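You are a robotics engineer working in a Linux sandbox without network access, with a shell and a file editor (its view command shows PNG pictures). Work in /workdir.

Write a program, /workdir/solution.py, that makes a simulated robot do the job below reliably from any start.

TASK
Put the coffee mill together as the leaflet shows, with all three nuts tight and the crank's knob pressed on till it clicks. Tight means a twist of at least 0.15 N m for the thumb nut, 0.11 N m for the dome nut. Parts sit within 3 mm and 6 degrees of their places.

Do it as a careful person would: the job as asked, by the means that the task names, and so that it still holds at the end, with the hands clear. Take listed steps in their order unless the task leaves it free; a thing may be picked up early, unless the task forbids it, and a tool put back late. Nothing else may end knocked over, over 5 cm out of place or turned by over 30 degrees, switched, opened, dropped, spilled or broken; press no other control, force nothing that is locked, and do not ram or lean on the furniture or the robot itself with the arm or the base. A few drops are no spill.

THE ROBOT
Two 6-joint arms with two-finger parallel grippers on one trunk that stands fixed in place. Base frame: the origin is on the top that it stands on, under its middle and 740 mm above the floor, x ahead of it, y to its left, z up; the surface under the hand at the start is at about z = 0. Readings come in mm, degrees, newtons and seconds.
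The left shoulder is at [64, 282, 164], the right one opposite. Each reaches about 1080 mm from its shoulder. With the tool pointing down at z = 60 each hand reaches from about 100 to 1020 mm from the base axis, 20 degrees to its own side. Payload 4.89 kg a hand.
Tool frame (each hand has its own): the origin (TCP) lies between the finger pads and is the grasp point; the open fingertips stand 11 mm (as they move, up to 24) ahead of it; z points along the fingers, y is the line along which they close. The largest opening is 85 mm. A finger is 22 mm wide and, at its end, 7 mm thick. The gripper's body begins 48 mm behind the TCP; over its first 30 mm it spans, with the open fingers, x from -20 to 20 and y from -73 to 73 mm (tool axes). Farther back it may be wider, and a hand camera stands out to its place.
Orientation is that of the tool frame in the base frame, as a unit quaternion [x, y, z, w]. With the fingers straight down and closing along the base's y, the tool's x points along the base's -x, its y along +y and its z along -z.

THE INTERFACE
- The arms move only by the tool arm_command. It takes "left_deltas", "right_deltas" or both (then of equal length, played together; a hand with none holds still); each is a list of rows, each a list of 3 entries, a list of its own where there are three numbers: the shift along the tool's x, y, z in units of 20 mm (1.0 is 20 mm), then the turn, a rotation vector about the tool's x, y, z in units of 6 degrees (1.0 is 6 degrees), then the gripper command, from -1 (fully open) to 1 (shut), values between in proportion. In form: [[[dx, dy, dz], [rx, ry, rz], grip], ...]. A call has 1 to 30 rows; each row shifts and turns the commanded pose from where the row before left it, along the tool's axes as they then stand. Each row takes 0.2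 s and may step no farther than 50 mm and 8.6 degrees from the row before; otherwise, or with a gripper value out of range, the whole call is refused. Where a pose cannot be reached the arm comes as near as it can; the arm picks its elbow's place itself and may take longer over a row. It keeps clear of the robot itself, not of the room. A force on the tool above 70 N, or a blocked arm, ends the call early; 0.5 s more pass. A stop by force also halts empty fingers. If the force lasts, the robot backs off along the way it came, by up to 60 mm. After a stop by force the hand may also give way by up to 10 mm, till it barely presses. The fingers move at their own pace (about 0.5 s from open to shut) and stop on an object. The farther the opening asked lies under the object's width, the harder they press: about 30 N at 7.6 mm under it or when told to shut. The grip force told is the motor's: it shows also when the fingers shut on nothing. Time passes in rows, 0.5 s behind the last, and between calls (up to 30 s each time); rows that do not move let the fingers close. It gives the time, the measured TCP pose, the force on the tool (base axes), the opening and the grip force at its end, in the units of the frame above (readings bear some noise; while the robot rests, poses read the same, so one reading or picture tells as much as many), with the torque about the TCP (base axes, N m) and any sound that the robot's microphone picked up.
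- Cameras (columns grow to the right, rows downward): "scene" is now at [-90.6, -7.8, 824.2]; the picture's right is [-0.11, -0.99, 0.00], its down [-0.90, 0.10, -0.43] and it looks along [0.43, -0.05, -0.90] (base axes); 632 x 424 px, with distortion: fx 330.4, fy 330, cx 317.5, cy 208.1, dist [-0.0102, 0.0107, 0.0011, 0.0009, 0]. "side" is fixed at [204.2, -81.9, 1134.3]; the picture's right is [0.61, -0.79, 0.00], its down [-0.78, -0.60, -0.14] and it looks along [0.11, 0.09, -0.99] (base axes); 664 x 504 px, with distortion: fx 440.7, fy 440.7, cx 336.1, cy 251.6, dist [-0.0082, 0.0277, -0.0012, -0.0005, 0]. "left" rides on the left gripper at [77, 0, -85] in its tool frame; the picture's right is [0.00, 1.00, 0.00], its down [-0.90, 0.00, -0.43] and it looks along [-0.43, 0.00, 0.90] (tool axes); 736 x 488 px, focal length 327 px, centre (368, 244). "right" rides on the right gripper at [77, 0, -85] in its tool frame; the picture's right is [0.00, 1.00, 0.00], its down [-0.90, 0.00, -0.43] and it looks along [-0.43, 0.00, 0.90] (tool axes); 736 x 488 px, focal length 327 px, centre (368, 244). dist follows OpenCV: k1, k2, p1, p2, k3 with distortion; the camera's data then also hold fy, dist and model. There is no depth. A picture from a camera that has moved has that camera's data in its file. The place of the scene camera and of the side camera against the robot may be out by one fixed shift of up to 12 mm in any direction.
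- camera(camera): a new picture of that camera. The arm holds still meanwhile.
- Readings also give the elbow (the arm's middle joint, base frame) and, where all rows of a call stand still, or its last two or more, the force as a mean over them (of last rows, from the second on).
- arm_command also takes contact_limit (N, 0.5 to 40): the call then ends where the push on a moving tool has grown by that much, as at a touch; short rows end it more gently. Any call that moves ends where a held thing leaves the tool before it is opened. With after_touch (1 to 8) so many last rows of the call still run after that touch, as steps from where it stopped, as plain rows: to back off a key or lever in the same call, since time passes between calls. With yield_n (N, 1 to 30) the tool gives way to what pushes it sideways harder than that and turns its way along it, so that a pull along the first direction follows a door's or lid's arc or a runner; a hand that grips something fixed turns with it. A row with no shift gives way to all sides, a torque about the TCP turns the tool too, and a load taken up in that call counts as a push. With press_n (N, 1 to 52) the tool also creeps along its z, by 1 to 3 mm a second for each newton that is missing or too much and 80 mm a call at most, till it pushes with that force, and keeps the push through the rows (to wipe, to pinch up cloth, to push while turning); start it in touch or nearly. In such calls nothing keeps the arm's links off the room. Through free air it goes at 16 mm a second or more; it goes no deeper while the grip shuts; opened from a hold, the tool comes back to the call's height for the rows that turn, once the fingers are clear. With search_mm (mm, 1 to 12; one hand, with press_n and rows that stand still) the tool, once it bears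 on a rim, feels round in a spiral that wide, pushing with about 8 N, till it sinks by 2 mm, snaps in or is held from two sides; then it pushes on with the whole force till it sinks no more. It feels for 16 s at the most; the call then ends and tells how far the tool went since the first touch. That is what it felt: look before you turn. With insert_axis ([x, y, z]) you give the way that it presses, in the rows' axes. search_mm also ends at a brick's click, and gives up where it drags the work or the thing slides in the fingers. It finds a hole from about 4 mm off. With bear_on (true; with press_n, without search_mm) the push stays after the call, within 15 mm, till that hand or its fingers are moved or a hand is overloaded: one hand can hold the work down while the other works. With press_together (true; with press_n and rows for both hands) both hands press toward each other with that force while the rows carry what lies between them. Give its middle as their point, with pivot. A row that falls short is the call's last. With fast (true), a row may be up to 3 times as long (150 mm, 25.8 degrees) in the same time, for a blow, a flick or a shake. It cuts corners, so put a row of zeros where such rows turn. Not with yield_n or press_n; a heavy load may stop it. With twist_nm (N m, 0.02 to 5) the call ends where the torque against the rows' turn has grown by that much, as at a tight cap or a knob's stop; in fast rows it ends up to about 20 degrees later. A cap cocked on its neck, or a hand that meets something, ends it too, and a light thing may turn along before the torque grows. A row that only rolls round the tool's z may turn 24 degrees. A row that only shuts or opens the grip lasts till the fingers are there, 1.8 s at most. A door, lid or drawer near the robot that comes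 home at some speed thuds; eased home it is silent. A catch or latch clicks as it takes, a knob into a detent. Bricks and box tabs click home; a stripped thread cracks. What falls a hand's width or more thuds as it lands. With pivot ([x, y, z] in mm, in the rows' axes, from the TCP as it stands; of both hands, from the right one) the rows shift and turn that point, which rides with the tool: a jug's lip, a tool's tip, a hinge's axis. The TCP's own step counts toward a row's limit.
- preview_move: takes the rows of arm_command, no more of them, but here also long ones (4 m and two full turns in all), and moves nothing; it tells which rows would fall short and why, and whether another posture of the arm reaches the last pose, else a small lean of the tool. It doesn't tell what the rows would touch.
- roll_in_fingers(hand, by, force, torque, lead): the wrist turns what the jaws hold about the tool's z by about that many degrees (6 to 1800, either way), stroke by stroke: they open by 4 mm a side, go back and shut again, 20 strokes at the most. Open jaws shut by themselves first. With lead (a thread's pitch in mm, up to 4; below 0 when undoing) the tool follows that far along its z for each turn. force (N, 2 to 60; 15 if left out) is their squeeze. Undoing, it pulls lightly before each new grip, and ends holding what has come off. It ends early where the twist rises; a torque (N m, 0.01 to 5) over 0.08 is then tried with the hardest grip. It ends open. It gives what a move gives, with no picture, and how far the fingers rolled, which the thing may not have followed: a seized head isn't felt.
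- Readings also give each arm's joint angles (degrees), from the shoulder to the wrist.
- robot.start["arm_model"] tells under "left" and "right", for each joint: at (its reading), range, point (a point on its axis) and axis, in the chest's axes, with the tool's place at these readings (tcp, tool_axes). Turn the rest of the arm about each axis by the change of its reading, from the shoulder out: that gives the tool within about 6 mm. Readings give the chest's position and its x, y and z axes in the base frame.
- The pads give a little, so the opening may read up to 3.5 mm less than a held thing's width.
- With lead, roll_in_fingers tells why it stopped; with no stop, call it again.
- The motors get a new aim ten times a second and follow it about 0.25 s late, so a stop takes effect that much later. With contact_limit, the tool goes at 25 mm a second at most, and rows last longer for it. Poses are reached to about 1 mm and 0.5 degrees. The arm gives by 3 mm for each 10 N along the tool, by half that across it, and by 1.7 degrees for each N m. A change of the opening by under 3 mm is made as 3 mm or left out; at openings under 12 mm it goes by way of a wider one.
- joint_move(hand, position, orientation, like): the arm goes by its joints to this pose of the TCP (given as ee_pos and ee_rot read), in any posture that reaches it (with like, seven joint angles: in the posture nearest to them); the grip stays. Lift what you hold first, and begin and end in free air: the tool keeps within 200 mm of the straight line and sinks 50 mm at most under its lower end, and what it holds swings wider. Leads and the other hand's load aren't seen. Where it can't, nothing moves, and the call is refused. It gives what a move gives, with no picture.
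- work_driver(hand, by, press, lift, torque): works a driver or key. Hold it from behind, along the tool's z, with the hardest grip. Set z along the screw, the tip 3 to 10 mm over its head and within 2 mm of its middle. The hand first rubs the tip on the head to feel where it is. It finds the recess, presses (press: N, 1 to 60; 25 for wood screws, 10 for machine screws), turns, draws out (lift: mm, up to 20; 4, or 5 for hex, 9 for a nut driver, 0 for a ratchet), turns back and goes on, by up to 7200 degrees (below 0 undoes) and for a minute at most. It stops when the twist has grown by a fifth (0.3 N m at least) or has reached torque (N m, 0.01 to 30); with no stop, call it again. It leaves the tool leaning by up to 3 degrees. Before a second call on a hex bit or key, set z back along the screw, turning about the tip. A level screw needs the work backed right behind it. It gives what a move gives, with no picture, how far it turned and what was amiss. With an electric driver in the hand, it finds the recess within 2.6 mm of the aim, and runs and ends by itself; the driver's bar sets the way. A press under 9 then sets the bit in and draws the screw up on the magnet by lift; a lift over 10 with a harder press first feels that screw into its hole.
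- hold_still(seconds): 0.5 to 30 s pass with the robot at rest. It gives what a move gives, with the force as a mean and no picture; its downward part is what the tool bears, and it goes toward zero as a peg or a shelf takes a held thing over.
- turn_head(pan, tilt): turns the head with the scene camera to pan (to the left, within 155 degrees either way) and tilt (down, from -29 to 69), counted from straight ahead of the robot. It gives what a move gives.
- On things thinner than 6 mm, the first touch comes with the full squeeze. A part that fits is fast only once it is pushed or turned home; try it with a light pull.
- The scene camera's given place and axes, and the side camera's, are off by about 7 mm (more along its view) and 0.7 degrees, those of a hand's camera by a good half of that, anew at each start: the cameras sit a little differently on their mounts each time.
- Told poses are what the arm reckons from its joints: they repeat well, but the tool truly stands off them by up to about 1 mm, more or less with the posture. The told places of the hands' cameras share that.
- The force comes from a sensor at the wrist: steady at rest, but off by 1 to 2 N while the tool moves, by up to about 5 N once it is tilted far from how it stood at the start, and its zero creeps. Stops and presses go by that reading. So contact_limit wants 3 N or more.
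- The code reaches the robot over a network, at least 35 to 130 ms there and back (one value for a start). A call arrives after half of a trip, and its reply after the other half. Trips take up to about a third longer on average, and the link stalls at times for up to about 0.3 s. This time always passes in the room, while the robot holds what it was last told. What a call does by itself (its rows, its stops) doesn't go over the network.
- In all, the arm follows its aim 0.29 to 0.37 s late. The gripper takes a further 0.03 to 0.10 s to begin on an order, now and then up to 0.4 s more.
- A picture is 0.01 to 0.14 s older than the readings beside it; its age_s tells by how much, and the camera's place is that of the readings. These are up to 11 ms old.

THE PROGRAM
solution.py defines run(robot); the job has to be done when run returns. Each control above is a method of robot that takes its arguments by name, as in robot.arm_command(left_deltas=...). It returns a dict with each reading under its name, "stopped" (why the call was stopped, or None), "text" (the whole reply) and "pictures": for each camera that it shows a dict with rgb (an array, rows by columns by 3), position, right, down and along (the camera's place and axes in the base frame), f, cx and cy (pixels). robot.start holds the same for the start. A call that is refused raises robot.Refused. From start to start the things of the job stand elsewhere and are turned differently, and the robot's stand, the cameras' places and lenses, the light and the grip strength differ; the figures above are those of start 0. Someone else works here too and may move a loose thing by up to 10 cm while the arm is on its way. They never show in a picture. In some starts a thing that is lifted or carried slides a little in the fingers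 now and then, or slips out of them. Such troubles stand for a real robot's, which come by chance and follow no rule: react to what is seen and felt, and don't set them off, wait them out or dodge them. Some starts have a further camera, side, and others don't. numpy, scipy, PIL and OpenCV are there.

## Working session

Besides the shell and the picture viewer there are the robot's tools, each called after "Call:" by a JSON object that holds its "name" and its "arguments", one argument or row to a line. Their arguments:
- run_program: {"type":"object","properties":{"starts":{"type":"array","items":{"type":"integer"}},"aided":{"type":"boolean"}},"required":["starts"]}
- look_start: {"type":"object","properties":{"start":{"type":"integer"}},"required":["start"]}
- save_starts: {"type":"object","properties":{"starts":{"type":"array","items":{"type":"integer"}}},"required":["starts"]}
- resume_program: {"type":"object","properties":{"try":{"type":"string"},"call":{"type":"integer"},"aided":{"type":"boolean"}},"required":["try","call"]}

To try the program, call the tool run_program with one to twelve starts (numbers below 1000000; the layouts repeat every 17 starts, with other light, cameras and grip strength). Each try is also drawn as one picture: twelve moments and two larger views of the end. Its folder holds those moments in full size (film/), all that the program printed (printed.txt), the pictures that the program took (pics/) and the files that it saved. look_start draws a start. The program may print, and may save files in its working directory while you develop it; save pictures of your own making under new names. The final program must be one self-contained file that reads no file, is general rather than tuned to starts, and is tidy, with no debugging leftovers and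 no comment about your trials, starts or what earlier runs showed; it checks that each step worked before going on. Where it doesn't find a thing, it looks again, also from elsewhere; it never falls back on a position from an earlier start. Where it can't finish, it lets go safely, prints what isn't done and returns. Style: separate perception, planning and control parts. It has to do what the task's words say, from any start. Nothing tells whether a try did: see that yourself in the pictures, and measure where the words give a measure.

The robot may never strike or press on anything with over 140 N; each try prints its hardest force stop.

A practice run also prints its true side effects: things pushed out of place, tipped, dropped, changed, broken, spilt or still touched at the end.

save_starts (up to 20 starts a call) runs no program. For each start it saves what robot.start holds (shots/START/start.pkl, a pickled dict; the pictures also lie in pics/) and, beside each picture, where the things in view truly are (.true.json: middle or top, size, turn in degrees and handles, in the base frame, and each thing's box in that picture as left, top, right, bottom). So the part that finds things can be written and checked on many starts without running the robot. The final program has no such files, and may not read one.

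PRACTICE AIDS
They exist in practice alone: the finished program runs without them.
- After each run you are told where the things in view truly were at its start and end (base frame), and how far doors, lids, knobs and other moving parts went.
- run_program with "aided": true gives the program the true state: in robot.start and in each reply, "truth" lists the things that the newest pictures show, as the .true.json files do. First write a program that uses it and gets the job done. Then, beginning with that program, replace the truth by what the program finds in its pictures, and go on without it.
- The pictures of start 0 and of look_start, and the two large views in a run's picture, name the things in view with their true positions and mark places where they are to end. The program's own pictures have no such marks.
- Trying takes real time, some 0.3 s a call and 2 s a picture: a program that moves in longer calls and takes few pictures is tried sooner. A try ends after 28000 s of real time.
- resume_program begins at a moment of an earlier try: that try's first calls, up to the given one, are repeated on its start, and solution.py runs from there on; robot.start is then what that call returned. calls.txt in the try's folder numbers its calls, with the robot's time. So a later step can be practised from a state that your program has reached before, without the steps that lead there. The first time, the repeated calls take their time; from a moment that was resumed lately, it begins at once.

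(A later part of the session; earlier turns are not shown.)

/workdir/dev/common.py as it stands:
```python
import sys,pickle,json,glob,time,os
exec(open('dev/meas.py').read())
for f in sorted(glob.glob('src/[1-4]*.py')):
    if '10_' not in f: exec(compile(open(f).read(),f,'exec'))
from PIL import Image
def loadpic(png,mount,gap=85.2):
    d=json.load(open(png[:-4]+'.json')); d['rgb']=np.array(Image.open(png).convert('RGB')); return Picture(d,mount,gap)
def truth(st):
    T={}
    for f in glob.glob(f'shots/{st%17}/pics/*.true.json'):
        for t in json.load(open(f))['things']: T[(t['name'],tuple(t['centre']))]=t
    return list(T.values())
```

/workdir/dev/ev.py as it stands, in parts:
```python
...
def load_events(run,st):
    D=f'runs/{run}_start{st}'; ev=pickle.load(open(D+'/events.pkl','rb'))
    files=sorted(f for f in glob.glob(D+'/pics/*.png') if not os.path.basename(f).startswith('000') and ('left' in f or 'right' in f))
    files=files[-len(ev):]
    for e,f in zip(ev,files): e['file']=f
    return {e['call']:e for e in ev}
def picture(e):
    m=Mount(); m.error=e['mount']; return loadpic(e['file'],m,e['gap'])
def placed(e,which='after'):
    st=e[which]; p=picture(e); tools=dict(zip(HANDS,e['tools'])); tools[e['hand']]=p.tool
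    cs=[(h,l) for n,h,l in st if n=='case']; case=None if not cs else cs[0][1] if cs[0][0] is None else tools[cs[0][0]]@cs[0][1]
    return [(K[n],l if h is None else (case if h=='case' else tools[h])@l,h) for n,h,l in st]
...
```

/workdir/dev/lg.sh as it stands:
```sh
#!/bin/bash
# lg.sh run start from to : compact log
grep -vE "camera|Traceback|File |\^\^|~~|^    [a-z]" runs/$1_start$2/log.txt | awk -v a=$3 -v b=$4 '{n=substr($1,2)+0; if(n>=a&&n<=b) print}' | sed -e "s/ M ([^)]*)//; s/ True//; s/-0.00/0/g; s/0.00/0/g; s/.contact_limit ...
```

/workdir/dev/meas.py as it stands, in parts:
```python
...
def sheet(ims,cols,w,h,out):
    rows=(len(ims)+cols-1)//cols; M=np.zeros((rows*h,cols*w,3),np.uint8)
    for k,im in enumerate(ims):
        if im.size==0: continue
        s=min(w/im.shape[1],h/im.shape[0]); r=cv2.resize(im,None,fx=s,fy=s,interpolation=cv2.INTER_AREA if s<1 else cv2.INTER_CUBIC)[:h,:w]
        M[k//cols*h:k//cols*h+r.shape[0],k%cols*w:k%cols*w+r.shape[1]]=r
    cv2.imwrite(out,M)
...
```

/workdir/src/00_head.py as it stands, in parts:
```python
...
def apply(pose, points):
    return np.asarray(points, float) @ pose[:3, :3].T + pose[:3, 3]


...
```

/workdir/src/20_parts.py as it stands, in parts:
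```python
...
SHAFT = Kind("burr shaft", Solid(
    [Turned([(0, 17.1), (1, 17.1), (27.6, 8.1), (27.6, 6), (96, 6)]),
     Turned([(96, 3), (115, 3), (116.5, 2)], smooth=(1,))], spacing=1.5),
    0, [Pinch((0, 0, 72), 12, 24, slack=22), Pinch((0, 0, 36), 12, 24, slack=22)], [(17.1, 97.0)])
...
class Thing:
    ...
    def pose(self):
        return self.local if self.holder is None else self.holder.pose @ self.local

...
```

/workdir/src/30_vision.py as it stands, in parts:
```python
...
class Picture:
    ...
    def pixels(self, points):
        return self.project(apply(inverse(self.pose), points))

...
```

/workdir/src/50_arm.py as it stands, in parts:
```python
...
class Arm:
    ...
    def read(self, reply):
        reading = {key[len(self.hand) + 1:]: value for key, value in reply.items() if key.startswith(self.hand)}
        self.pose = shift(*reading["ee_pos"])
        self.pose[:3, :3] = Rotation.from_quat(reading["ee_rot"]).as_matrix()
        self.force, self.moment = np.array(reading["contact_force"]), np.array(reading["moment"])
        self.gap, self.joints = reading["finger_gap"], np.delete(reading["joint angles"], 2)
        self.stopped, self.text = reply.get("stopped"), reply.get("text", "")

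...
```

```bash
cd /workdir && bash dev/lg.sh 012 1 24 42 200; echo; bash dev/lg.sh 012 5 35 52 200; echo; bash dev/lg.sh 012 1 95 127 260
```

```text
[24 64s] r 1  pos (405.1 -224.8 28.9) F (-0.1 0.5 -0.2) gap 72.8
[24 64s] CHECKPOINT case
[24 64s] TAKE drawer right cost 2.7 lean -20 touch 23.0 yaw -3>173 from (374 89 0) to (196 -54 16) cpu 12
[25 66s] r 2  pos (405.3 -224.7 108.6) F (-0.1 0.2 0.1) gap 72.8
[26 71s] r 20  pos (391.0 132.5 88.5) F (-0.8 0.6 0.3) gap 24.5
[27 71s]     spot drawer change (-0.51 -0.02 0.18 0 0 0.16) at (373.5 89.0 0.2) sup 0.86/0.76
[28 74s] r 12 {cl: 8.0} pos (388.4 132.4 37.0) F (-0.1 -0.1 0.3) gap 24.5
[29 76s] r 1  pos (388.4 132.3 37.0) F (-0.5 -0.3 0.0) gap 4.7
[30 82s] r 30  pos (177.0 -95.4 178.3) F (0.4 1.4 -1.3) gap 4.7
[31 84s] r 5  pos (176.5 -96.9 58.8) F (0.4 0.8 -1.0) gap 4.7
[32 84s]     gauge drawer change (-2.29 0.07 4.53 0.05 -2.44 0.14) at (194.5 -54.7 17.3) sup 0.59/0.54 0.89/0.53
[32 84s]     spot case change (0.74 -0.47 0.25 0 0 -0.05) at (333.8 -72.4 0.3) sup 0.70/0.35
[33 86s] r 2 {cl: 5.0} pos (179.7 -96.6 57.5) F (0.3 1.7 -1.2) gap 4.7
[34 89s] r 13 {cl: 7.0} pos (239.7 -104.5 57.1) F (0.8 1.3 -1.2) gap 4.7
[36 90s] r 1  pos (239.9 -104.7 57.0) F (0.5 0.9 -0.4) gap 24.8
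[37 91s] r 2  pos (239.8 -105.2 136.0) F (0.9 1.1 -0.7) gap 24.8
[38 94s] r 7  pos (165.3 -50.1 55.9) F (0.7 0.9 -0.8) gap 0.0
[40 95s] r 14 {cl: 8.0} pos (173.6 -51.1 56.0) F (1.0 0.9 -0.4) gap 0.0 | ROW 4 : touch
[41 96s] r 3  pos (128.4 -45.7 100.9) F (0.6 1.2 -0.9) gap 0.0
[42 96s]     spot case False change (0 0 0 0 0 0) at (333.8 -72.4 0.3) sup 0.12/0.20
[42 96s] CHECKPOINT drawer
[42 96s] TAKE burr shaft right cost 0.8 lean 0.0 touch 24.0 yaw 61>68 from (329 -273 0) to (334 -72 62) cpu 14

[35 85s]     spot case change (-0.95 0.30 -2.25 0 0 -0.38) at (339.0 0.3 -2.3) sup 0.80/1.00
[35 85s] CHECKPOINT case
[35 85s] TAKE drawer left cost 2.4 lean -20 touch 23.0 yaw -43>-75 from (81 187 0) to (374 -133 14) cpu 14
[36 90s] r 18  pos (428.4 -469.3 380.9) F (0.0 0.1 0.4) gap 65.6
[37 95s] l 19  pos (121.9 210.0 88.8) F (-0.1 1.3 0.4) gap 24.4
[38 95s]     spot drawer change (-0.27 0.38 -0.02 0 0 0.23) at (80.7 187.4 -0.0) sup 0.89/0.80
[39 99s] l 12 {cl: 8.0} pos (120.6 211.1 37.3) F (0.0 0.8 0.5) gap 24.4
[40 100s] l 1  pos (120.5 211.1 37.2) F (-0.4 0.9 0.8) gap 4.8
[41 105s] l 21  pos (420.9 -135.6 55.8) F (0.3 1.3 0.7) gap 4.8
[42 105s]     gauge drawer change (-0.33 0.03 -0.08 -0.01 -0.39 -0.16) at (374.4 -134.5 18.6) sup 0.82/0.55 0.85/0.55
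[42 105s]     spot case change (0.22 0.94 0.97 0 0 0.05) at (339.3 1.2 -1.3) sup 0.62/0.34
[43 107s] l 2 {cl: 5.0} pos (419.9 -131.2 52.0) F (0.4 1.2 0.1) gap 4.8
[44 110s] l 13 {cl: 7.0} pos (404.9 -73.7 52.7) F (-0.4 0.7 -0.7) gap 4.8
[46 111s] l 1  pos (405.0 -73.7 52.7) F (0.1 0.6 0.7) gap 24.9
[47 113s] l 2  pos (405.0 -73.7 132.3) F (0.5 0.9 -0.2) gap 24.9
[48 115s] l 8  pos (382.9 -162.0 54.7) F (0.0 0.7 0.9) gap 0.0
[50 119s] l 14 {cl: 8.0} pos (364.3 -96.5 54.2) F (0.5 -2.1 0.4) gap 0.0
[51 120s] l 3  pos (375.1 -139.8 99.3) F (-0.7 1.3 0.2) gap 0.0
[52 120s]     spot case change (-0.98 3.39 0.66 0 0 -0.05) at (338.3 4.6 -0.6) sup 0.73/0.31
[52 120s] CHECKPOINT drawer
[52 120s] TAKE burr shaft right cost 1.2 lean 0.0 touch 24.0 yaw -23>15 from (399 -381 0) to (338 5 61) cpu 16

[95 184s]     spot case change (-0.13 -0.21 0.46 0 0 0.43) at (335.1 -72.4 0.4) sup 0.75/0.94
[95 184s] CHECKPOINT bridge
[95 184s] TAKE thumb nut right cost 1.2 lean 0.0 touch 11.0 yaw 86>23 from (439 193 0) to (328 -127 139) cpu 19
[96 188s] r 16  pos (439.4 192.3 66.7) F (0.2 0.1 -0.4) gap 41.5
[97 188s]     spot thumb nut change (0.04 0.69 -0.06 0 0 0) at (439.0 193.7 -0.1) sup 0.85/1.00
[98 191s] r 10 {cl: 8.0} pos (438.6 193.5 26.4) F (0.5 0.2 -0.2) gap 41.5
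[99 192s] r 1  pos (438.7 193.5 26.4) F (0.4 0.3 -0.2) gap 23.9
[100 197s] r 18  pos (327.9 -127.5 187.5) F (0.1 0.1 -0.2) gap 23.9
[101 197s]     gauge thumb nut change (0.70 0.06 0.06 0 0.01 0) at (327.7 -127.6 161.9) sup 0.77/0.75 0.81/0.79
[101 197s]     spot case change (0.10 0.16 0.42 0 0 -0.50) at (335.2 -72.2 0.8) sup 0.73/0.64
[102 199s] r 7 {cl: 4.0} pos (328.0 -126.8 171.1) F (-0.6 0.3 0.7) gap 23.9 | ROW 6 : touch
[102 199s]     STANDOFF thumb nut 4.8
[104 263s] roll r 0 {'by': 1800, 'force': 15, 'torque': 0.22, 'lead': 1.0} pos (326.4 -128.0 168.2) F (0.4 0.3 0.2) gap 36.3 | fingers rolled: 1050.0 / strokes: 7
[104 263s]     STANDOFF thumb nut 1.9
[106 324s] roll r 0 {'by': 1800, 'force': 15, 'torque': 0.22, 'lead': 1.0} pos (325.9 -127.8 164.9) F (0.3 0.6 -0.4) gap 35.6 | fingers rolled: 900.0 / strokes: 6
[106 324s]     STANDOFF thumb nut -1.4
[108 358s] roll r 0 {'by': 1800, 'force': 15, 'torque': 0.22, 'lead': 1.0} pos (325.7 -128.0 163.5) F (0.5 0.2 -0.2) gap 36.0 | fingers rolled: 206.0 / strokes: 4 / stopped: the twist at the wrist rose to the torque asked for
[108 358s]     STANDOFF thumb nut -2.8
[110 359s] r 3  pos (325.5 -127.9 223.3) F (0.3 0.3 0.1) gap 36.0
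[111 359s]     spot case change (-1.09 -0.88 -0.32 0 0 -0.82) at (334.1 -73.1 0.5) sup 0.63/0.99
[111 359s] CHECKPOINT nut0
[111 359s] TAKE thumb nut right cost 1.8 lean 0.0 touch 11.0 yaw 138>82 from (304 254 0) to (342 -19 139) cpu 21
[112 366s] r 25  pos (304.6 254.0 67.7) F (0.8 0.0 0.1) gap 41.9
[113 366s]     spot thumb nut change (-0.07 0.45 -0.01 0 0 0) at (303.9 254.4 -0.0) sup 0.81/1.00
[114 368s] r 10 {cl: 8.0} pos (303.6 254.8 26.7) F (0.3 0.3 0.0) gap 41.9
[115 370s] r 1  pos (303.6 254.8 26.5) F (0.6 0.0 0.0) gap 22.3
[116 374s] r 17  pos (342.5 -18.1 188.4) F (-0.1 0.3 0.1) gap 22.3
[117 374s]     gauge thumb nut change (-4.70 0.04 5.05 0.14 -0.22 0) at (343.2 -13.9 157.6) sup 0.63/0.67 0.79/0.67
[117 374s]     spot case change (-0.03 -0.03 0.66 0 0 0.46) at (334.1 -73.1 1.1) sup 0.77/0.65
[118 377s] r 8 {cl: 4.0} pos (340.8 -22.4 174.1) F (0.4 0.6 0.5) gap 22.3 | ROW 8 : touch
[118 377s]     STANDOFF thumb nut 2.4
[120 397s] roll r 0 {'by': 1800, 'force': 15, 'torque': 0.22, 'lead': 1.0} pos (340.7 -22.1 172.1) F (0.0 0.4 -0.5) gap 0.0 | fingers rolled: 190.0 / strokes: 2 / stopped: the grip shut on nothing
[120 397s]     STANDOFF thumb nut 0.4
[122 400s] roll r 0 {'by': 1800, 'force': 15, 'torque': 0.22, 'lead': 1.0} pos (340.7 -22.1 172.1) F (-0.1 0.3 -0.4) gap 0.0 | fingers rolled: 0.0 / strokes: 0 / stopped: the jaws are shut, and hold nothing
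[122 400s]     STANDOFF thumb nut 0.4
[124 402s] roll r 0 {'by': 1800, 'force': 15, 'torque': 0.22, 'lead': 1.0} pos (340.7 -22.1 172.1) F (0.0 0.2 -0.5) gap 0.0 | fingers rolled: 0.0 / strokes: 0 / stopped: the jaws are shut, and hold nothing
[124 402s]     STANDOFF thumb nut 0.4
[126 403s] r 3  pos (340.6 -22.6 231.5) F (0.6 0.1 -0.3) gap 0.0
[127 403s]     spot case change (-0.10 0.05 -0.68 0 0 -0.23) at (334.0 -73.1 0.4) sup 0.70/0.97
[127 403s] CHECKPOINT nut1
[127 403s] TAKE bush left cost 2.1 lean 0.0 touch 7.5 yaw -141>-158 from (451 -12 0) to (334 -73 139) cpu 23
```

```bash
cd /workdir && python3 dev/ev.py 012:1:35 012:1:39 012:1:42 012:5:49 && echo ok
```

```text
ok
```

View /workdir/v/e.png

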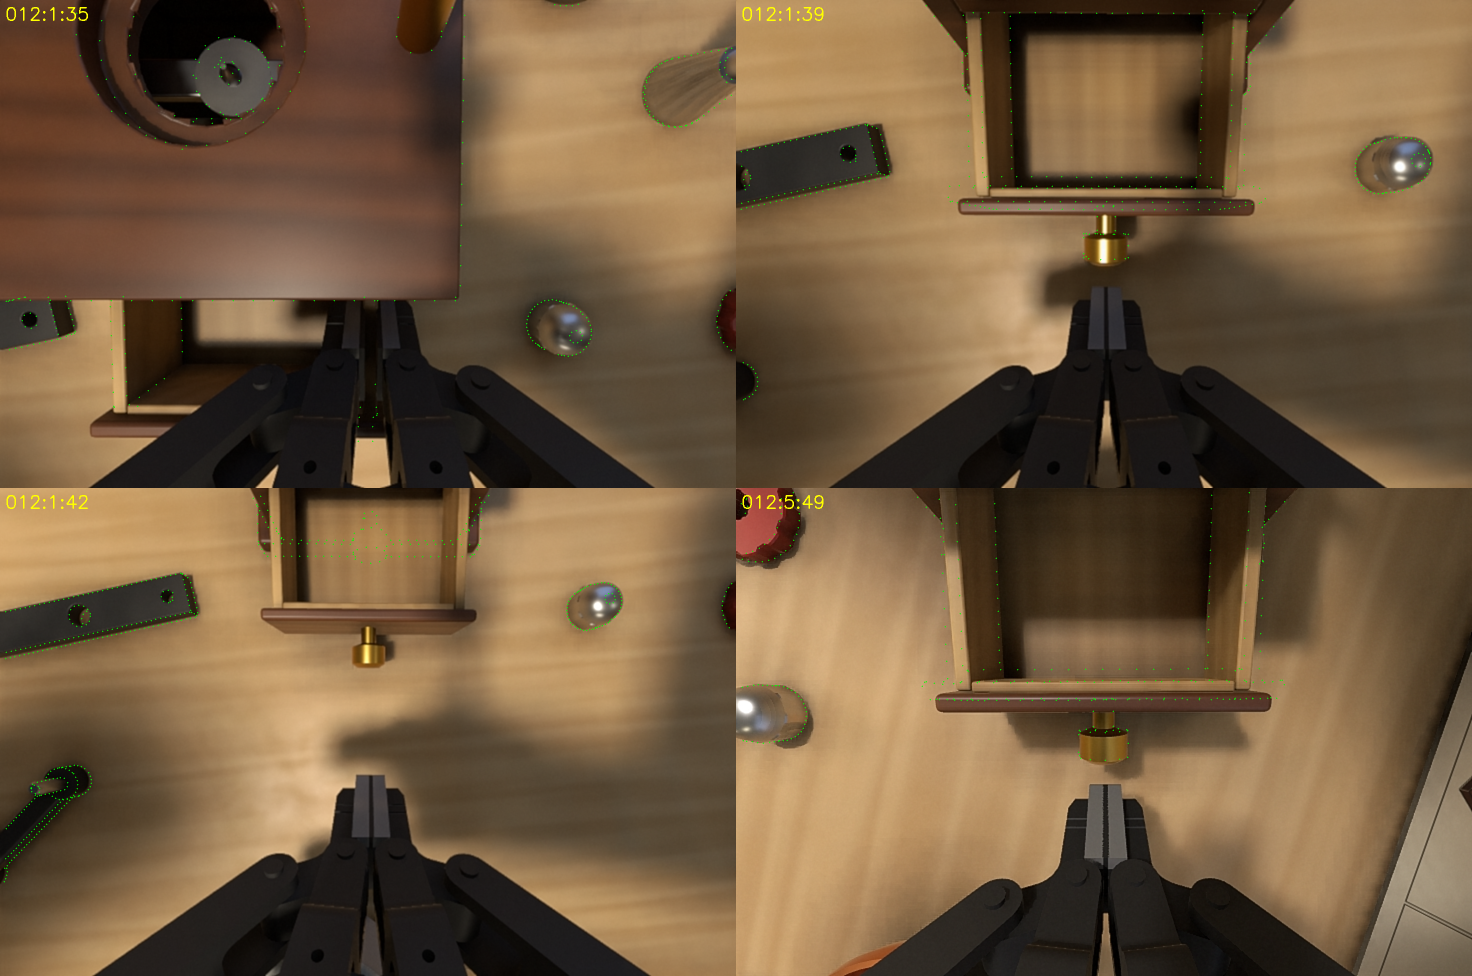

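```bash
cd /workdir && cat > dev/g_truth.py <<'EOF'
exec(open('dev/ev.py').read().split("if __name__")[0])
N={'coffee mill case':'case','grounds drawer':'drawer','burr shaft':'burr shaft','ring burr':'ring burr','copper hopper':'hopper','mill bridge':'bridge','nylon bush':'bush','setting wheel':'setting wheel','mill crank':'crank','thumb nut':'thumb nut','dome nut':'dome nut','crank knob':'knob'}
for a in sys.argv[1:]:
    run,st=a.split(':'); E=load_events(run,st)
    for c,e in E.items():
        if 'after' not in e or not e['truth']: continue
        for (k,P,h),(_,B,_) in zip(placed(e),placed(e,'before')):
            if h==e['hand']:
                mid=apply(P,k.solid.middle); midb=apply(B,k.solid.middle); T=[t for t in e['truth'] if N.get(t['name'])==k.name]
                if not T: continue
                t=min(T,key=lambda t:np.linalg.norm(t['centre']-mid)); R=picture(e).tool[:3,:3]
                print(a,c,k.name.ljust(14),'true-before(tool)',np.round((t['centre']-midb)@R,1),'true-after(tool)',np.round((t['centre']-mid)@R,1),'tilt',t['tilt'],'gap',e['gap'])
EOF
python3 dev/g_truth.py 012:1 012:5 012:13
```

```text
012:1 22 ring burr      true-before(tool) [ 0.7 -0.2  6.4] true-after(tool) [ 0.5 -0.3 -0.6] tilt 0 gap 52.1
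012:1 32 drawer         true-before(tool) [-2.8 -0.5  5. ] true-after(tool) [-1.4 -0.6  0.1] tilt 3 gap 4.7
012:1 49 burr shaft     true-before(tool) [0.7 0.5 0.4] true-after(tool) [-0.3  0.4  0.4] tilt 1 gap 12.1
012:1 60 ring burr      true-before(tool) [0.6 0.2 0.6] true-after(tool) [0.3 0.2 0.3] tilt 0 gap 53.9
012:1 62 ring burr      true-before(tool) [ 0.6  0.2 -0.2] true-after(tool) [ 0.4  0.2 -0.3] tilt 0 gap 53.9
012:1 74 hopper         true-before(tool) [0.1 0.9 3.7] true-after(tool) [0.8 0.2 2.2] tilt 0 gap 4.7
012:1 76 hopper         true-before(tool) [ 0.1 -0.   1.6] true-after(tool) [-0.  -0.1  1.7] tilt 1 gap 4.7
012:1 88 bridge         true-before(tool) [0.8 0.7 0.1] true-after(tool) [ 0.2  0.7 -0.1] tilt 0 gap 23.9
012:1 90 bridge         true-before(tool) [0.6 0.5 0.2] true-after(tool) [0.7 0.5 0.1] tilt 0 gap 23.9
012:1 101 thumb nut      true-before(tool) [1.5 0.  1. ] true-after(tool) [ 0.8 -0.   0.9] tilt 0 gap 23.9
012:1 103 thumb nut      true-before(tool) [1.  0.  0.2] true-after(tool) [1.  0.  0.2] tilt 0 gap 23.9
012:1 105 thumb nut      true-before(tool) [ 0.6 -0.5  0.1] true-after(tool) [ 0.6 -0.5  0.1] tilt 0 gap 36.3
012:1 107 thumb nut      true-before(tool) [-0.8 -0.3 -1.3] true-after(tool) [-0.8 -0.3 -1.3] tilt 0 gap 35.6
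012:1 117 thumb nut      true-before(tool) [-0.5  0.6  0.6] true-after(tool) [ 4.2  0.6 -4.4] tilt 0 gap 22.3
012:1 119 thumb nut      true-before(tool) [ 3.9  0.2 -5. ] true-after(tool) [ 3.9  0.2 -5. ] tilt 0 gap 22.3
012:1 121 thumb nut      true-before(tool) [109.3 -18.1   3.1] true-after(tool) [109.3 -18.1   3.1] tilt 0 gap 0.0
012:1 123 thumb nut      true-before(tool) [109.3 -18.    3.1] true-after(tool) [109.3 -18.    3.1] tilt 0 gap 0.0
012:1 134 bush           true-before(tool) [-3.8 -0.3 -0.1] true-after(tool) [-1.5 -0.4 -0.1] tilt 0 gap 23.2
012:1 146 setting wheel  true-before(tool) [0.3 0.3 1.1] true-after(tool) [0.1 0.2 1. ] tilt 0 gap 40.0
012:1 154 setting wheel  true-before(tool) [ 0.2 -0.   0.6] true-after(tool) [ 0.2 -0.2  0.6] tilt 0 gap 40.0
012:1 166 crank          true-before(tool) [-0.4  0.6 -0.7] true-after(tool) [ 0.1  0.6 -0.9] tilt 0 gap 13.9
012:1 174 crank          true-before(tool) [-0.4 -0.1  2.1] true-after(tool) [ 0.2 -0.1 -1. ] tilt 4 gap 13.9
012:1 176 crank          true-before(tool) [-0.6 -0.3 -0.5] true-after(tool) [-0.6 -0.3 -0.5] tilt 3 gap 13.9
012:1 188 dome nut       true-before(tool) [ 1.7 -0.1 -0.1] true-after(tool) [-0.2 -0.2 -0.1] tilt 0 gap 26.0
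012:1 190 dome nut       true-before(tool) [0.7 0.1 0.4] true-after(tool) [0.7 0.1 0.4] tilt 1 gap 26.0
012:1 192 dome nut       true-before(tool) [-2.3 -0.3 -0.7] true-after(tool) [-2.3 -0.3 -0.7] tilt 0 gap 38.8
012:1 194 dome nut       true-before(tool) [-0.9 -0.5 -1.6] true-after(tool) [-0.9 -0.5 -1.6] tilt 1 gap 38.8
012:5 22 hopper         true-before(tool) [ 0.5  0.8 -0.2] true-after(tool) [-0.2  0.1 -0.5] tilt 0 gap 5.3
012:5 31 case           true-before(tool) [-0.4  0.8  0.5] true-after(tool) [-0.6  0.3 -2. ] tilt 1 gap 48.0
012:5 42 drawer         true-before(tool) [-0.6  0.5 -0.3] true-after(tool) [-0.4  0.5 -0.3] tilt 0 gap 4.8
012:5 59 burr shaft     true-before(tool) [-0.6  0.   0. ] true-after(tool) [-1.5 -0.1  0. ] tilt 0 gap 12.1
012:5 70 ring burr      true-before(tool) [ 0.4 -0.  -0.5] true-after(tool) [ 1.2  0.  -3. ] tilt 0 gap 53.9
012:5 72 ring burr      true-before(tool) [ 0.9 -0.8 -3.8] true-after(tool) [ 0.9 -0.8 -3.6] tilt 1 gap 53.9
012:5 84 hopper         true-before(tool) [-0.4  0.8 -1.4] true-after(tool) [-0.4  0.1 -1.6] tilt 1 gap 5.5
012:5 86 hopper         true-before(tool) [-1.  -0.7 -0.9] true-after(tool) [-0.9 -0.8 -0.9] tilt 1 gap 5.5
012:5 98 bridge         true-before(tool) [0.1 0.  0.5] true-after(tool) [-0.2  0.2 -0.9] tilt 0 gap 24.0
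012:5 100 bridge         true-before(tool) [-0.8  0.1 -0.5] true-after(tool) [-0.8  0.1 -0.5] tilt 1 gap 24.0
012:5 111 thumb nut      true-before(tool) [-1.4  0.1 -0.3] true-after(tool) [ 2.3  0.2 -5.2] tilt 0 gap 24.0
012:5 113 thumb nut      true-before(tool) [ 1.9 -0.1 -4.5] true-after(tool) [ 1.9 -0.1 -4.5] tilt 1 gap 24.0
012:5 115 thumb nut      true-before(tool) [ 0.3 -0.  -0.9] true-after(tool) [ 0.3 -0.  -0.9] tilt 83 gap 14.3
012:5 117 thumb nut      true-before(tool) [-64.4 -22.1 139.7] true-after(tool) [-64.4 -22.1 139.7] tilt 0 gap 0.0
012:5 127 thumb nut      true-before(tool) [-0.8  0.4 -0. ] true-after(tool) [-1.1  0.4 -0.1] tilt 1 gap 22.4
012:5 129 thumb nut      true-before(tool) [-1.4 -0.6 -0.1] true-after(tool) [-1.4 -0.6 -0.1] tilt 0 gap 22.4
012:5 131 thumb nut      true-before(tool) [ 0.   0.8 -1.2] true-after(tool) [ 0.   0.8 -1.2] tilt 0 gap 34.3
012:5 133 thumb nut      true-before(tool) [-0.5  1.1 -3.4] true-after(tool) [-0.5  1.1 -3.4] tilt 0 gap 34.1
012:5 143 bush           true-before(tool) [-1.7  0.6  0.8] true-after(tool) [ 1.3  0.7 -3.9] tilt 0 gap 24.0
012:5 154 setting wheel  true-before(tool) [-0.4  0.3 -0.9] true-after(tool) [-1.4  0.3 -0.9] tilt 0 gap 40.0
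012:5 165 crank          true-before(tool) [-0.   1.  -0.1] true-after(tool) [ 0.1  1.1 -1.6] tilt 0 gap 14.1
012:5 167 crank          true-before(tool) [ 0.2  1.3 -1.5] true-after(tool) [ 0.2  1.3 -1.5] tilt 2 gap 14.1
012:13 22 case           true-before(tool) [-0.5  0.6 -0.8] true-after(tool) [-0.1 -0.1 -1.4] tilt 1 gap 47.7
012:13 32 drawer         true-before(tool) [-0.1 -0.1 -0.6] true-after(tool) [-0.1 -0.1 -0.7] tilt 0 gap 4.8
012:13 48 burr shaft     true-before(tool) [ 0.1 -0.1  1.9] true-after(tool) [ 0.6 -0.1 -1.2] tilt 1 gap 12.2
012:13 59 ring burr      true-before(tool) [-0.2 -0.4 -0.8] true-after(tool) [-0.  -0.3 -1.2] tilt 0 gap 51.8
012:13 61 ring burr      true-before(tool) [ 0.7  0.3 -0.7] true-after(tool) [ 0.8  0.4 -1.2] tilt 0 gap 51.8
012:13 72 hopper         true-before(tool) [0.1 1.1 2.1] true-after(tool) [ 0.3  0.3 -1. ] tilt 1 gap 4.5
012:13 74 hopper         true-before(tool) [ 0.4  0.2 -0.7] true-after(tool) [ 0.4  0.2 -0.7] tilt 1 gap 4.5
```

```bash
cd /workdir && bash dev/lg.sh 012 5 105 137 230 | grep -vE "spot|TAKE"; CROP="(268,190,200,170)" COLS=4 python3 dev/ev.py 012:1:101:n 012:1:117:n 012:1:119:n 012:1:103:n 012:5:111:n 012:5:113:n 012:5:127:n 012:5:129:n
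```

```text
[105 217s] CHECKPOINT bridge
[106 221s] r 13  pos (471.6 49.0 67.3) F (0.0 -0.6 1.3) gap 41.6
[108 224s] r 10 {cl: 8.0} pos (470.3 50.1 25.7) F (0.2 -0.2 1.0) gap 41.6
[109 226s] r 1  pos (470.3 50.1 25.8) F (0.3 0.0 1.2) gap 24.0
[110 229s] r 11  pos (392.3 17.4 184.4) F (0.4 -0.1 0.7) gap 24.0
[111 229s]     gauge thumb nut change (-3.98 -0.06 4.89 -0.10 -2.48 0) at (395.2 15.6 153.8) sup 0.64/0.85 0.78/0.84
[112 232s] r 7 {cl: 4.0} pos (389.6 20.2 174.0) F (-0.4 -0.1 2.3) gap 24.0 | ROW 6 : touch
[112 232s]     STANDOFF thumb nut 4.8
[114 251s] roll r 0 {'by': 1800, 'force': 15, 'torque': 0.22, 'lead': 1.0} pos (386.6 19.9 172.7) F (0.1 -0.5 0.8) gap 14.3 | fingers rolled: 60.0 / strokes: 1 / stopped: the grip shut on nothing
[114 251s]     STANDOFF thumb nut 3.7
[116 272s] roll r 0 {'by': 1800, 'force': 15, 'torque': 0.22, 'lead': 1.0} pos (390.1 21.7 170.7) F (0.0 -0.5 1.1) gap 0.0 | heard: thud / fingers rolled: 200.0 / strokes: 2 / stopped: the grip shut on nothing
[116 272s]     STANDOFF thumb nut 1.7
[118 274s] roll r 0 {'by': 1800, 'force': 15, 'torque': 0.22, 'lead': 1.0} pos (390.1 21.7 170.7) F (0.3 -0.5 0.9) gap 0.0 | fingers rolled: 0.0 / strokes: 0 / stopped: the jaws are shut, and hold nothing
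[118 274s]     STANDOFF thumb nut 1.7
[120 275s] r 3  pos (390.1 21.5 231.0) F (-0.1 -0.6 0.9) gap 0.0
[121 275s] CHECKPOINT nut0
[122 280s] r 14  pos (222.7 9.7 67.4) F (0.7 -0.5 0.8) gap 42.0
[124 283s] r 10 {cl: 8.0} pos (221.9 8.6 26.5) F (0.2 -0.9 1.1) gap 42.0
[125 284s] r 1  pos (221.9 8.7 26.6) F (0.2 -0.8 1.5) gap 22.4
[126 288s] r 12  pos (289.5 -9.4 187.4) F (0.3 -0.5 0.9) gap 22.4
[127 288s]     gauge thumb nut change (0.33 -0.02 0.07 0.02 0.07 0) at (289.0 -9.6 160.9) sup 0.75/0.67 0.80/0.67
[128 290s] r 7 {cl: 4.0} pos (289.0 -9.7 171.6) F (0.3 -0.3 1.9) gap 22.4 | ROW 6 : touch
[128 290s]     STANDOFF thumb nut 7.5
[130 351s] roll r 0 {'by': 1800, 'force': 15, 'torque': 0.22, 'lead': 1.0} pos (289.4 -10.0 167.5) F (0.0 -0.8 0.4) gap 34.3 | fingers rolled: 1020.0 / strokes: 7
[130 351s]     STANDOFF thumb nut 3.3
[132 412s] roll r 0 {'by': 1800, 'force': 15, 'torque': 0.22, 'lead': 1.0} pos (289.5 -10.6 163.1) F (0.4 -1.2 1.1) gap 34.1 | fingers rolled: 900.0 / strokes: 6
[132 412s]     STANDOFF thumb nut -1.0
[134 446s] roll r 0 {'by': 1800, 'force': 15, 'torque': 0.22, 'lead': 1.0} pos (289.3 -10.8 162.4) F (0.4 -0.7 0.9) gap 34.3 | fingers rolled: 240.0 / strokes: 4 / stopped: the twist at the wrist rose to the torque asked for
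[134 446s]     STANDOFF thumb nut -1.7
[136 448s] r 3  pos (289.4 -10.9 222.3) F (-0.3 -1.0 0.7) gap 34.3
[137 448s] CHECKPOINT nut1
```

```bash
cd /workdir && bash dev/lg.sh 012 1 128 200 230 | cut -c1-215
```

```text
[128 408s] r 18  pos (430.1 -470.2 379.8) F (0.7 0.7 0.1) gap 0.0
[129 415s] l 27  pos (452.0 -12.7 64.5) F (-0.3 1.8 0.0) gap 41.9
[130 415s]     spot bush change (1.27 0.13 -0.02 0 0 0) at (452.3 -11.9 -0.0) sup 0.75/1.00
[131 418s] l 10 {cl: 8.0} pos (450.4 -12.6 26.0) F (0.5 0.5 -0.5) gap 41.9
[132 419s] l 1  pos (450.4 -12.7 26.1) F (0.6 0.5 0.2) gap 23.2
[133 423s] l 13  pos (332.8 -74.2 215.4) F (0.1 1.2 0.1) gap 23.2
[134 423s]     gauge bush change (-2.30 0.05 0.06 0 0.01 0) at (334.5 -73.8 189.4) sup 0.60/0.75 0.62/0.75
[134 423s]     spot case change (0.83 0.15 -0.54 0 0 0.25) at (334.8 -72.9 -0.1) sup 0.62/0.98
[135 426s] l 12 {cl: 4.0} pos (333.6 -73.9 165.1) F (-0.7 1.4 0.7) gap 23.2 | ROW 12 : touch
[135 426s]     STANDOFF bush 0.0
[137 428s] l 1  pos (333.5 -73.9 165.0) F (-0.7 1.0 -0.1) gap 41.5
[138 429s] l 3  pos (333.8 -74.0 224.8) F (-0.4 0.5 -0.9) gap 41.5
[139 429s]     spot case change (-0.15 0.01 -0.25 0 0 -0.11) at (334.6 -72.9 -0.3) sup 0.67/0.97
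[139 429s] CHECKPOINT bush
[139 429s] TAKE setting wheel right cost 7.1 lean -12 touch 4.3 yaw 49>60 from (208 -305 0) to (330 -225 0) cpu 25
[140 437s] l 27  pos (429.3 469.5 381.2) F (0.6 0.0 -1.2) gap 41.5
[141 441s] r 16  pos (211.2 -301.8 64.4) F (0.4 0.2 -0.4) gap 59.5
[142 441s]     spot setting wheel change (-0.09 -0.17 -0.03 0 0 0) at (207.9 -305.2 -0.0) sup 0.78/1.00
[143 444s] r 10 {cl: 8.0} pos (211.0 -301.8 25.2) F (-0.1 0.6 0.1) gap 59.5
[144 446s] r 1  pos (211.1 -301.8 25.2) F (-0.1 0.6 0.3) gap 40.0
[145 449s] r 11  pos (332.2 -222.5 49.5) F (0.5 0.5 -1.0) gap 40.0
[146 449s]     gauge setting wheel change (0.21 0.07 0.04 -0.02 0.03 0) at (330.3 -226.9 25.0) sup 0.50/0.88 0.46/0.88
[147 451s] r 6 {cl: 4.0} pos (332.8 -220.8 24.9) F (0.1 0.9 0.7) gap 40.0 | ROW 6 : touch
[148 452s] r 1  pos (332.8 -220.8 24.8) F (-0.2 0.5 -0.1) gap 58.9
[148 452s] TAKE setting wheel right cost 1.4 lean 0.0 touch 6.5 yaw 60>67 from (330 -225 0) to (335 -73 148) cpu 26
[149 455s] r 9  pos (330.3 -226.3 64.0) F (0.0 0.1 -0.2) gap 58.9
[150 455s]     spot setting wheel change (0.45 0.12 -0.01 0 0 0) at (330.8 -225.2 -0.0) sup 0.76/1.00
[151 458s] r 10 {cl: 8.0} pos (330.5 -224.3 24.1) F (0.0 0.2 -0.2) gap 58.9
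[152 460s] r 1  pos (330.4 -224.4 24.2) F (0.3 0.2 -0.4) gap 40.0
[153 464s] r 14  pos (333.8 -73.6 215.1) F (-0.4 0.5 -0.3) gap 40.0
[154 464s]     gauge setting wheel change (0 0.16 0.03 0.01 0.06 0) at (333.9 -73.7 191.6) sup 0.38/0.80 0.43/0.94
[154 464s]     spot case change (-0.71 -0.17 0.54 0 0 -0.39) at (333.9 -73.1 0.2) sup 0.76/0.98
[155 467s] r 11 {cl: 4.0} pos (334.5 -72.3 172.3) F (-0.4 0.4 1.1) gap 40.0 | ROW 11 : touch
[155 467s]     STANDOFF setting wheel -0.1
[157 468s] r 1  pos (334.4 -72.3 172.3) F (-0.5 0.1 0.0) gap 58.9
[158 470s] r 3  pos (334.2 -72.4 232.2) F (0.3 0.3 -0.8) gap 59.2
[159 470s]     spot case change (-0.15 0.01 0.19 0 0 0.20) at (333.8 -73.1 0.4) sup 0.69/1.00
[159 470s] CHECKPOINT wheel
[159 470s] TAKE crank left cost 4.8 lean 0 touch 7.0 yaw -52>30 from (99 211 0) to (296 80 0) cpu 33
[160 480s] r 17  pos (428.0 -470.1 379.9) F (-0.2 0.3 -0.3) gap 58.9
[161 485s] l 20  pos (134.3 166.0 71.6) F (0.9 1.1 -0.1) gap 32.9
[162 485s]     spot crank change (0.43 1.04 -0.16 0 0 0.26) at (99.9 211.7 -0.2) sup 0.81/1.00
[163 488s] l 11 {cl: 8.0} pos (135.4 164.5 25.6) F (0.6 0.7 1.0) gap 32.9
[164 489s] l 1  pos (135.4 164.5 25.6) F (-0.7 2.1 4.7) gap 13.9
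[165 494s] l 17  pos (345.4 110.3 50.6) F (-0.5 0.9 -1.2) gap 13.9
[166 494s]     gauge crank change (-0.48 0.01 0.46 -0.06 -0.30 -0.05) at (294.5 80.9 23.7) sup 0.79/0.75 0.79/0.77
[167 496s] l 6 {cl: 4.0} pos (347.0 110.0 25.8) F (-0.5 0.8 -0.4) gap 13.9 | ROW 6 : touch
[168 497s] l 1  pos (346.9 110.0 25.7) F (-0.5 0.9 -0.4) gap 32.9
[168 497s] TAKE crank left cost 1.3 lean 0.0 touch 7.0 yaw 30>-8 from (296 80 0) to (334 -73 156) cpu 34
[169 500s] l 7  pos (318.9 93.9 70.8) F (0.6 1.4 -0.6) gap 32.9
[170 500s]     spot crank change (0.34 0.37 0.04 0 0 0.09) at (296.0 80.6 0.0) sup 0.81/1.00
[171 502s] l 10 {cl: 8.0} pos (319.7 94.6 25.9) F (0.0 0.2 -0.9) gap 32.9
[172 504s] l 1  pos (319.6 94.6 25.9) F (0.2 0.5 -0.4) gap 13.9
[173 507s] l 15  pos (360.9 -76.1 217.3) F (-0.1 1.0 -0.6) gap 13.9
[174 507s]     gauge crank change (0.20 -0.15 0.40 0.04 3.74 -0.12) at (333.3 -72.3 190.7) sup 0.59/0.77 0.76/0.88
[174 507s]     spot case change (0.22 -0.03 -0.99 0 0 0.37) at (334.0 -73.1 -0.6) sup 0.60/0.99
[175 510s] l 9 {cl: 4.0} pos (359.9 -76.9 193.3) F (1.0 1.2 -1.2) gap 13.9 | ROW 7 : touch
[175 510s]     STANDOFF crank 9.8
[177 521s] l 2 {'press_n': 10, 'insert_axis': '(0.07 0.01 1.00)', 'search_mm': 3} pos (361.1 -78.4 182.5) F (-0.1 0.9 0.6) gap 13.9 | the left tool went since the first touch: [1.2, -1.3, -10.3] / ROW 2 : it sank an
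[177 521s]     STANDOFF crank -0.6
[179 522s] l 1  pos (361.1 -78.4 182.5) F (-0.1 1.2 0.3) gap 32.9
[180 524s] l 3  pos (361.4 -78.2 242.2) F (0.6 0.7 -1.1) gap 33.2
[181 524s]     spot case change (0.91 -1.49 0.34 0 0 -0.86) at (334.9 -74.6 -0.3) sup 0.59/0.97
[181 524s] CHECKPOINT crank
[181 524s] TAKE dome nut right cost 2.5 lean 0.0 touch 8.0 yaw 2>-24 from (219 -198 0) to (335 -75 168) cpu 35
[182 529s] l 20  pos (430.8 469.8 381.4) F (-0.3 1.1 -1.1) gap 32.9
[183 534s] r 18  pos (218.0 -196.8 65.9) F (0.3 -0.6 -0.1) gap 44.0
[184 534s]     spot dome nut change (1.61 -2.48 0.01 0 0 0) at (220.6 -200.5 0.0) sup 0.60/1.00
[185 536s] r 9 {cl: 8.0} pos (220.3 -200.3 24.9) F (-0.4 0.1 -0.1) gap 44.0
[186 538s] r 1  pos (220.3 -200.2 24.9) F (-0.4 0.2 -0.2) gap 26.0
[187 542s] r 14  pos (333.7 -74.2 215.3) F (0.1 0.6 -0.5) gap 26.0
[188 542s]     gauge dome nut change (1.81 0.07 -0.01 0 0 0) at (332.9 -73.8 190.9) sup 0.57/0.73 0.49/0.94
[188 542s]     spot case change (-0.32 -0.45 -0.01 0 0 0.22) at (334.6 -75.1 -0.3) sup 0.53/1.00
[189 544s] r 7 {cl: 4.0} pos (336.3 -74.9 200.7) F (0.3 0.3 0.7) gap 26.0 | ROW 6 : touch
[189 544s]     STANDOFF dome nut 8.1
[191 609s] roll r 0 {'by': 1800, 'force': 15, 'torque': 0.16, 'lead': 1.0} pos (334.4 -74.3 196.9) F (-0.2 0.3 -0.5) gap 38.8 | fingers rolled: 990.0 / strokes: 7
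[191 609s]     STANDOFF dome nut 4.3
[193 672s] roll r 0 {'by': 1800, 'force': 15, 'torque': 0.16, 'lead': 1.0} pos (334.8 -74.6 194.7) F (0.7 0.2 -0.4) gap 38.8 | fingers rolled: 900.0 / strokes: 6
[193 672s]     STANDOFF dome nut 2.1
[195 735s] roll r 0 {'by': 1800, 'force': 15, 'torque': 0.16, 'lead': 1.0} pos (334.8 -74.4 192.7) F (-0.4 0.1 -0.1) gap 38.8 | fingers rolled: 900.0 / strokes: 6
[195 735s]     STANDOFF dome nut 0.1
[197 736s] r 3  pos (334.9 -74.4 252.6) F (-0.2 -0.1 -0.5) gap 38.8
[198 736s]     spot case change (0.10 0.59 0.56 0 0 0.12) at (334.7 -74.5 0.3) sup 0.55/1.00
[198 736s] CHECKPOINT dome
[198 736s] TAKE knob right cost 3.9 lean 24 touch 15.0 yaw -60>120 from (312 -336 11) to (330 -225 0) cpu 39
[199 743s] r 18  pos (330.0 -368.2 81.7) F (-1.3 -1.6 -1.1) gap 49.6 | the right wrist leant on something, up to 20 N / stops so far: 1 / ROW 18 : the arm was blocked (hand on something outside); the commanded pose 
```

View /workdir/v/e.png

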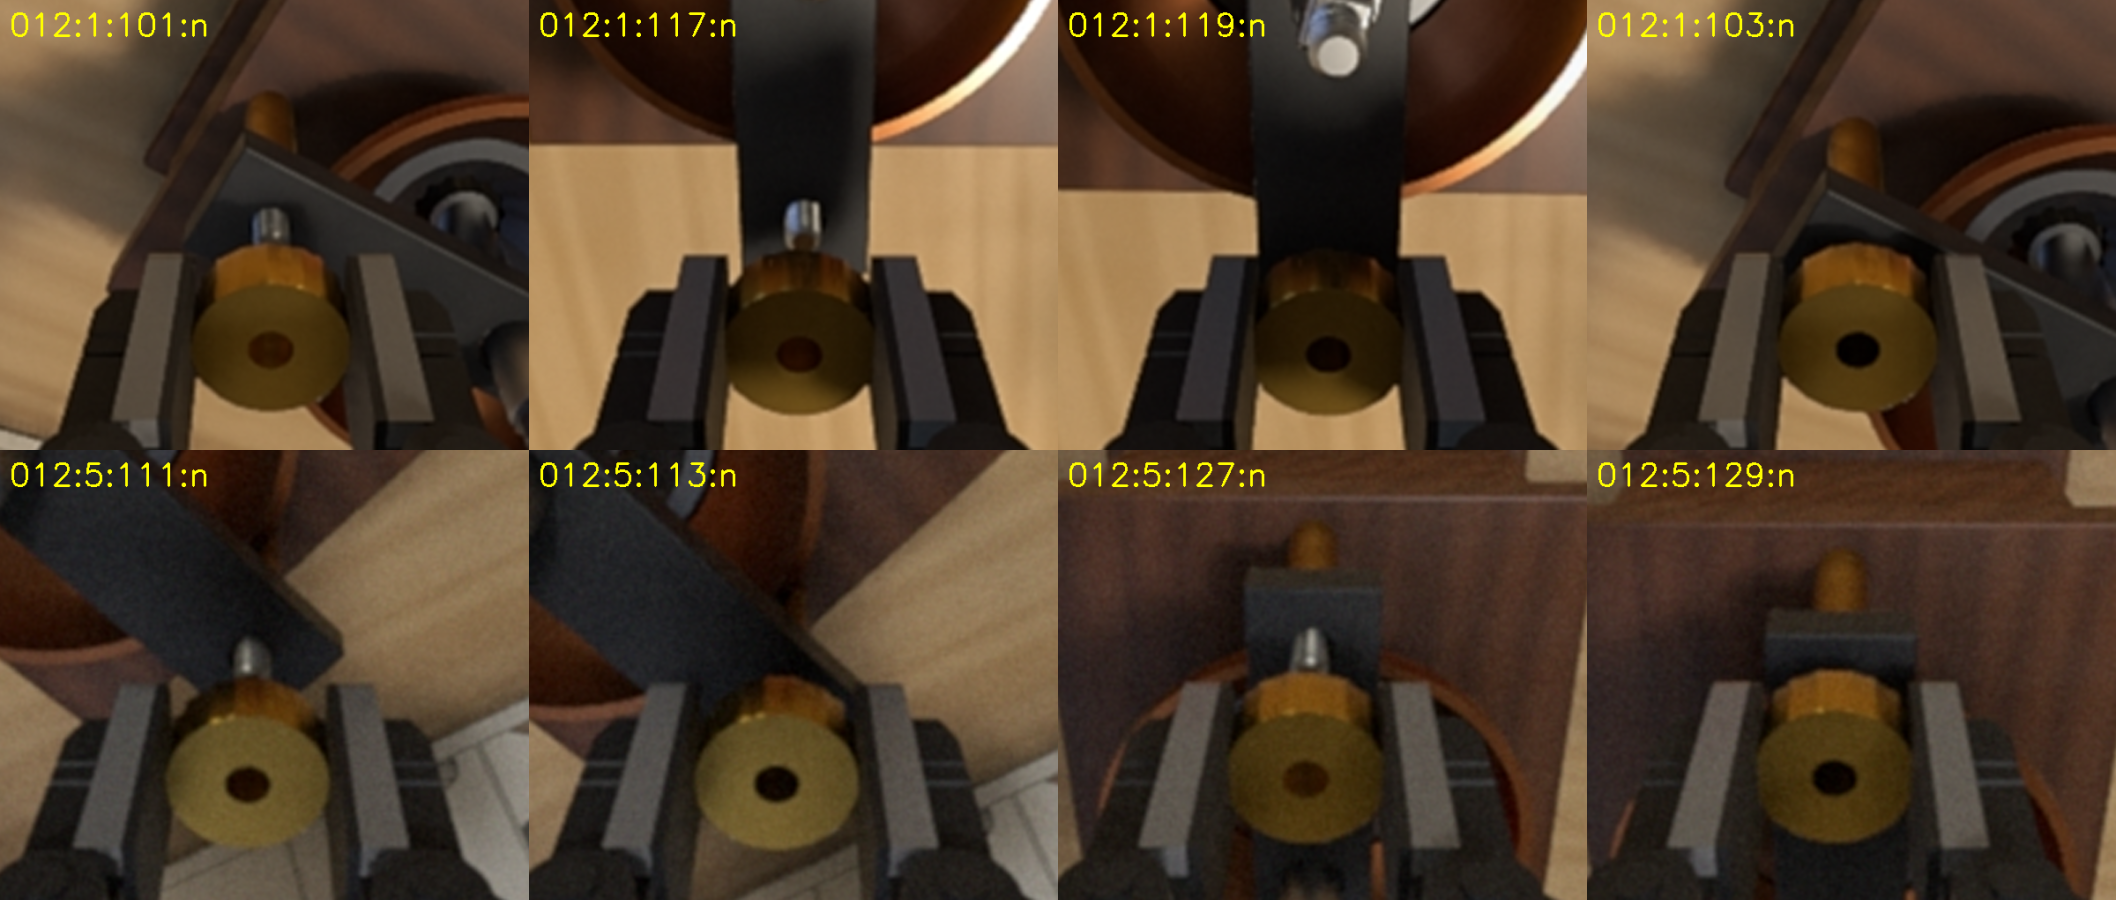

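```bash
cd /workdir && bash dev/lg.sh 012 5 160 172 330 | grep -v spot; cat > /tmp/sq.py <<'EOF'
exec(open('dev/ev.py').read().split("if __name__")[0])
ims=[]
for a in sys.argv[1:]:
    run,st,c=a.split(':'); e=load_events(run,st)[int(c)]; p=picture(e)
    P=[P for k,P,h in placed(e) if k is SHAFT][0]; u=p.pixels(apply(P,[0,0,104])); d=np.linalg.norm(p.pose[:3,3]-apply(P,[0,0,104])); r=int(22*327/d)
    im=cv2.getRectSubPix(p.rgb,(2*r,2*r),tuple(map(float,u))); im=cv2.resize(im,(330,330),interpolation=cv2.INTER_CUBIC)[...,::-1].copy(); cv2.putText(im,a+f' d{d:.0f}',(4,18),0,0.6,(0,255,255),1); ims.append(im)
sheet(ims,6,330,330,'v/e.png')
EOF
python3 /tmp/sq.py 012:1:49 012:1:54 012:1:90 012:1:139 012:1:159 012:1:174 012:5:59 012:5:64 012:5:100 012:5:148 012:5:159 012:5:165
```

```text
[160 492s] r 13  pos (317.3 218.7 70.4) F (0.5 -1.1 1.2) gap 33.2
[162 495s] r 10 {cl: 8.0} pos (317.2 218.9 25.5) F (0.5 -1.1 1.4) gap 33.2
[163 496s] r 1  pos (317.3 218.9 25.6) F (0.5 -1.1 1.3) gap 14.1
[164 500s] r 15  pos (335.7 28.7 213.2) F (0.2 -0.7 0.9) gap 14.1
[165 500s]     gauge crank change (0.03 0.10 1.96 -0.53 0.60 -0.17) at (342.0 2.5 186.0) sup 0.59/0.83 0.70/0.81
[166 503s] r 9 {cl: 4.0} pos (336.6 28.4 192.6) F (0.2 -0.5 0.4) gap 14.1 | ROW 7 : touch
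[166 503s]     STANDOFF crank 12.0
[168 520s] r 2 {'press_n': 10, 'insert_axis': '(0.01 0 1.00)', 'search_mm': 3} pos (333.3 31.4 188.3) F (-4.6 -4.8 7.0) gap 14.1 | the right tool went since the first touch: [-3.4, 2.5, -4.0]
[168 520s]     STANDOFF crank 8.0
[170 522s] r 1  pos (333.3 31.3 188.2) F (0.0 -0.8 1.0) gap 33.2
[171 524s] r 3  pos (334.6 31.4 245.9) F (0.0 -0.8 0.9) gap 33.2
[172 524s] CHECKPOINT crank
[172 524s] TAKE dome nut right cost 1.7 lean 0.0 touch 8.0 yaw -124>-109 from (224 -160 0) to (340 2 165) cpu 29
```

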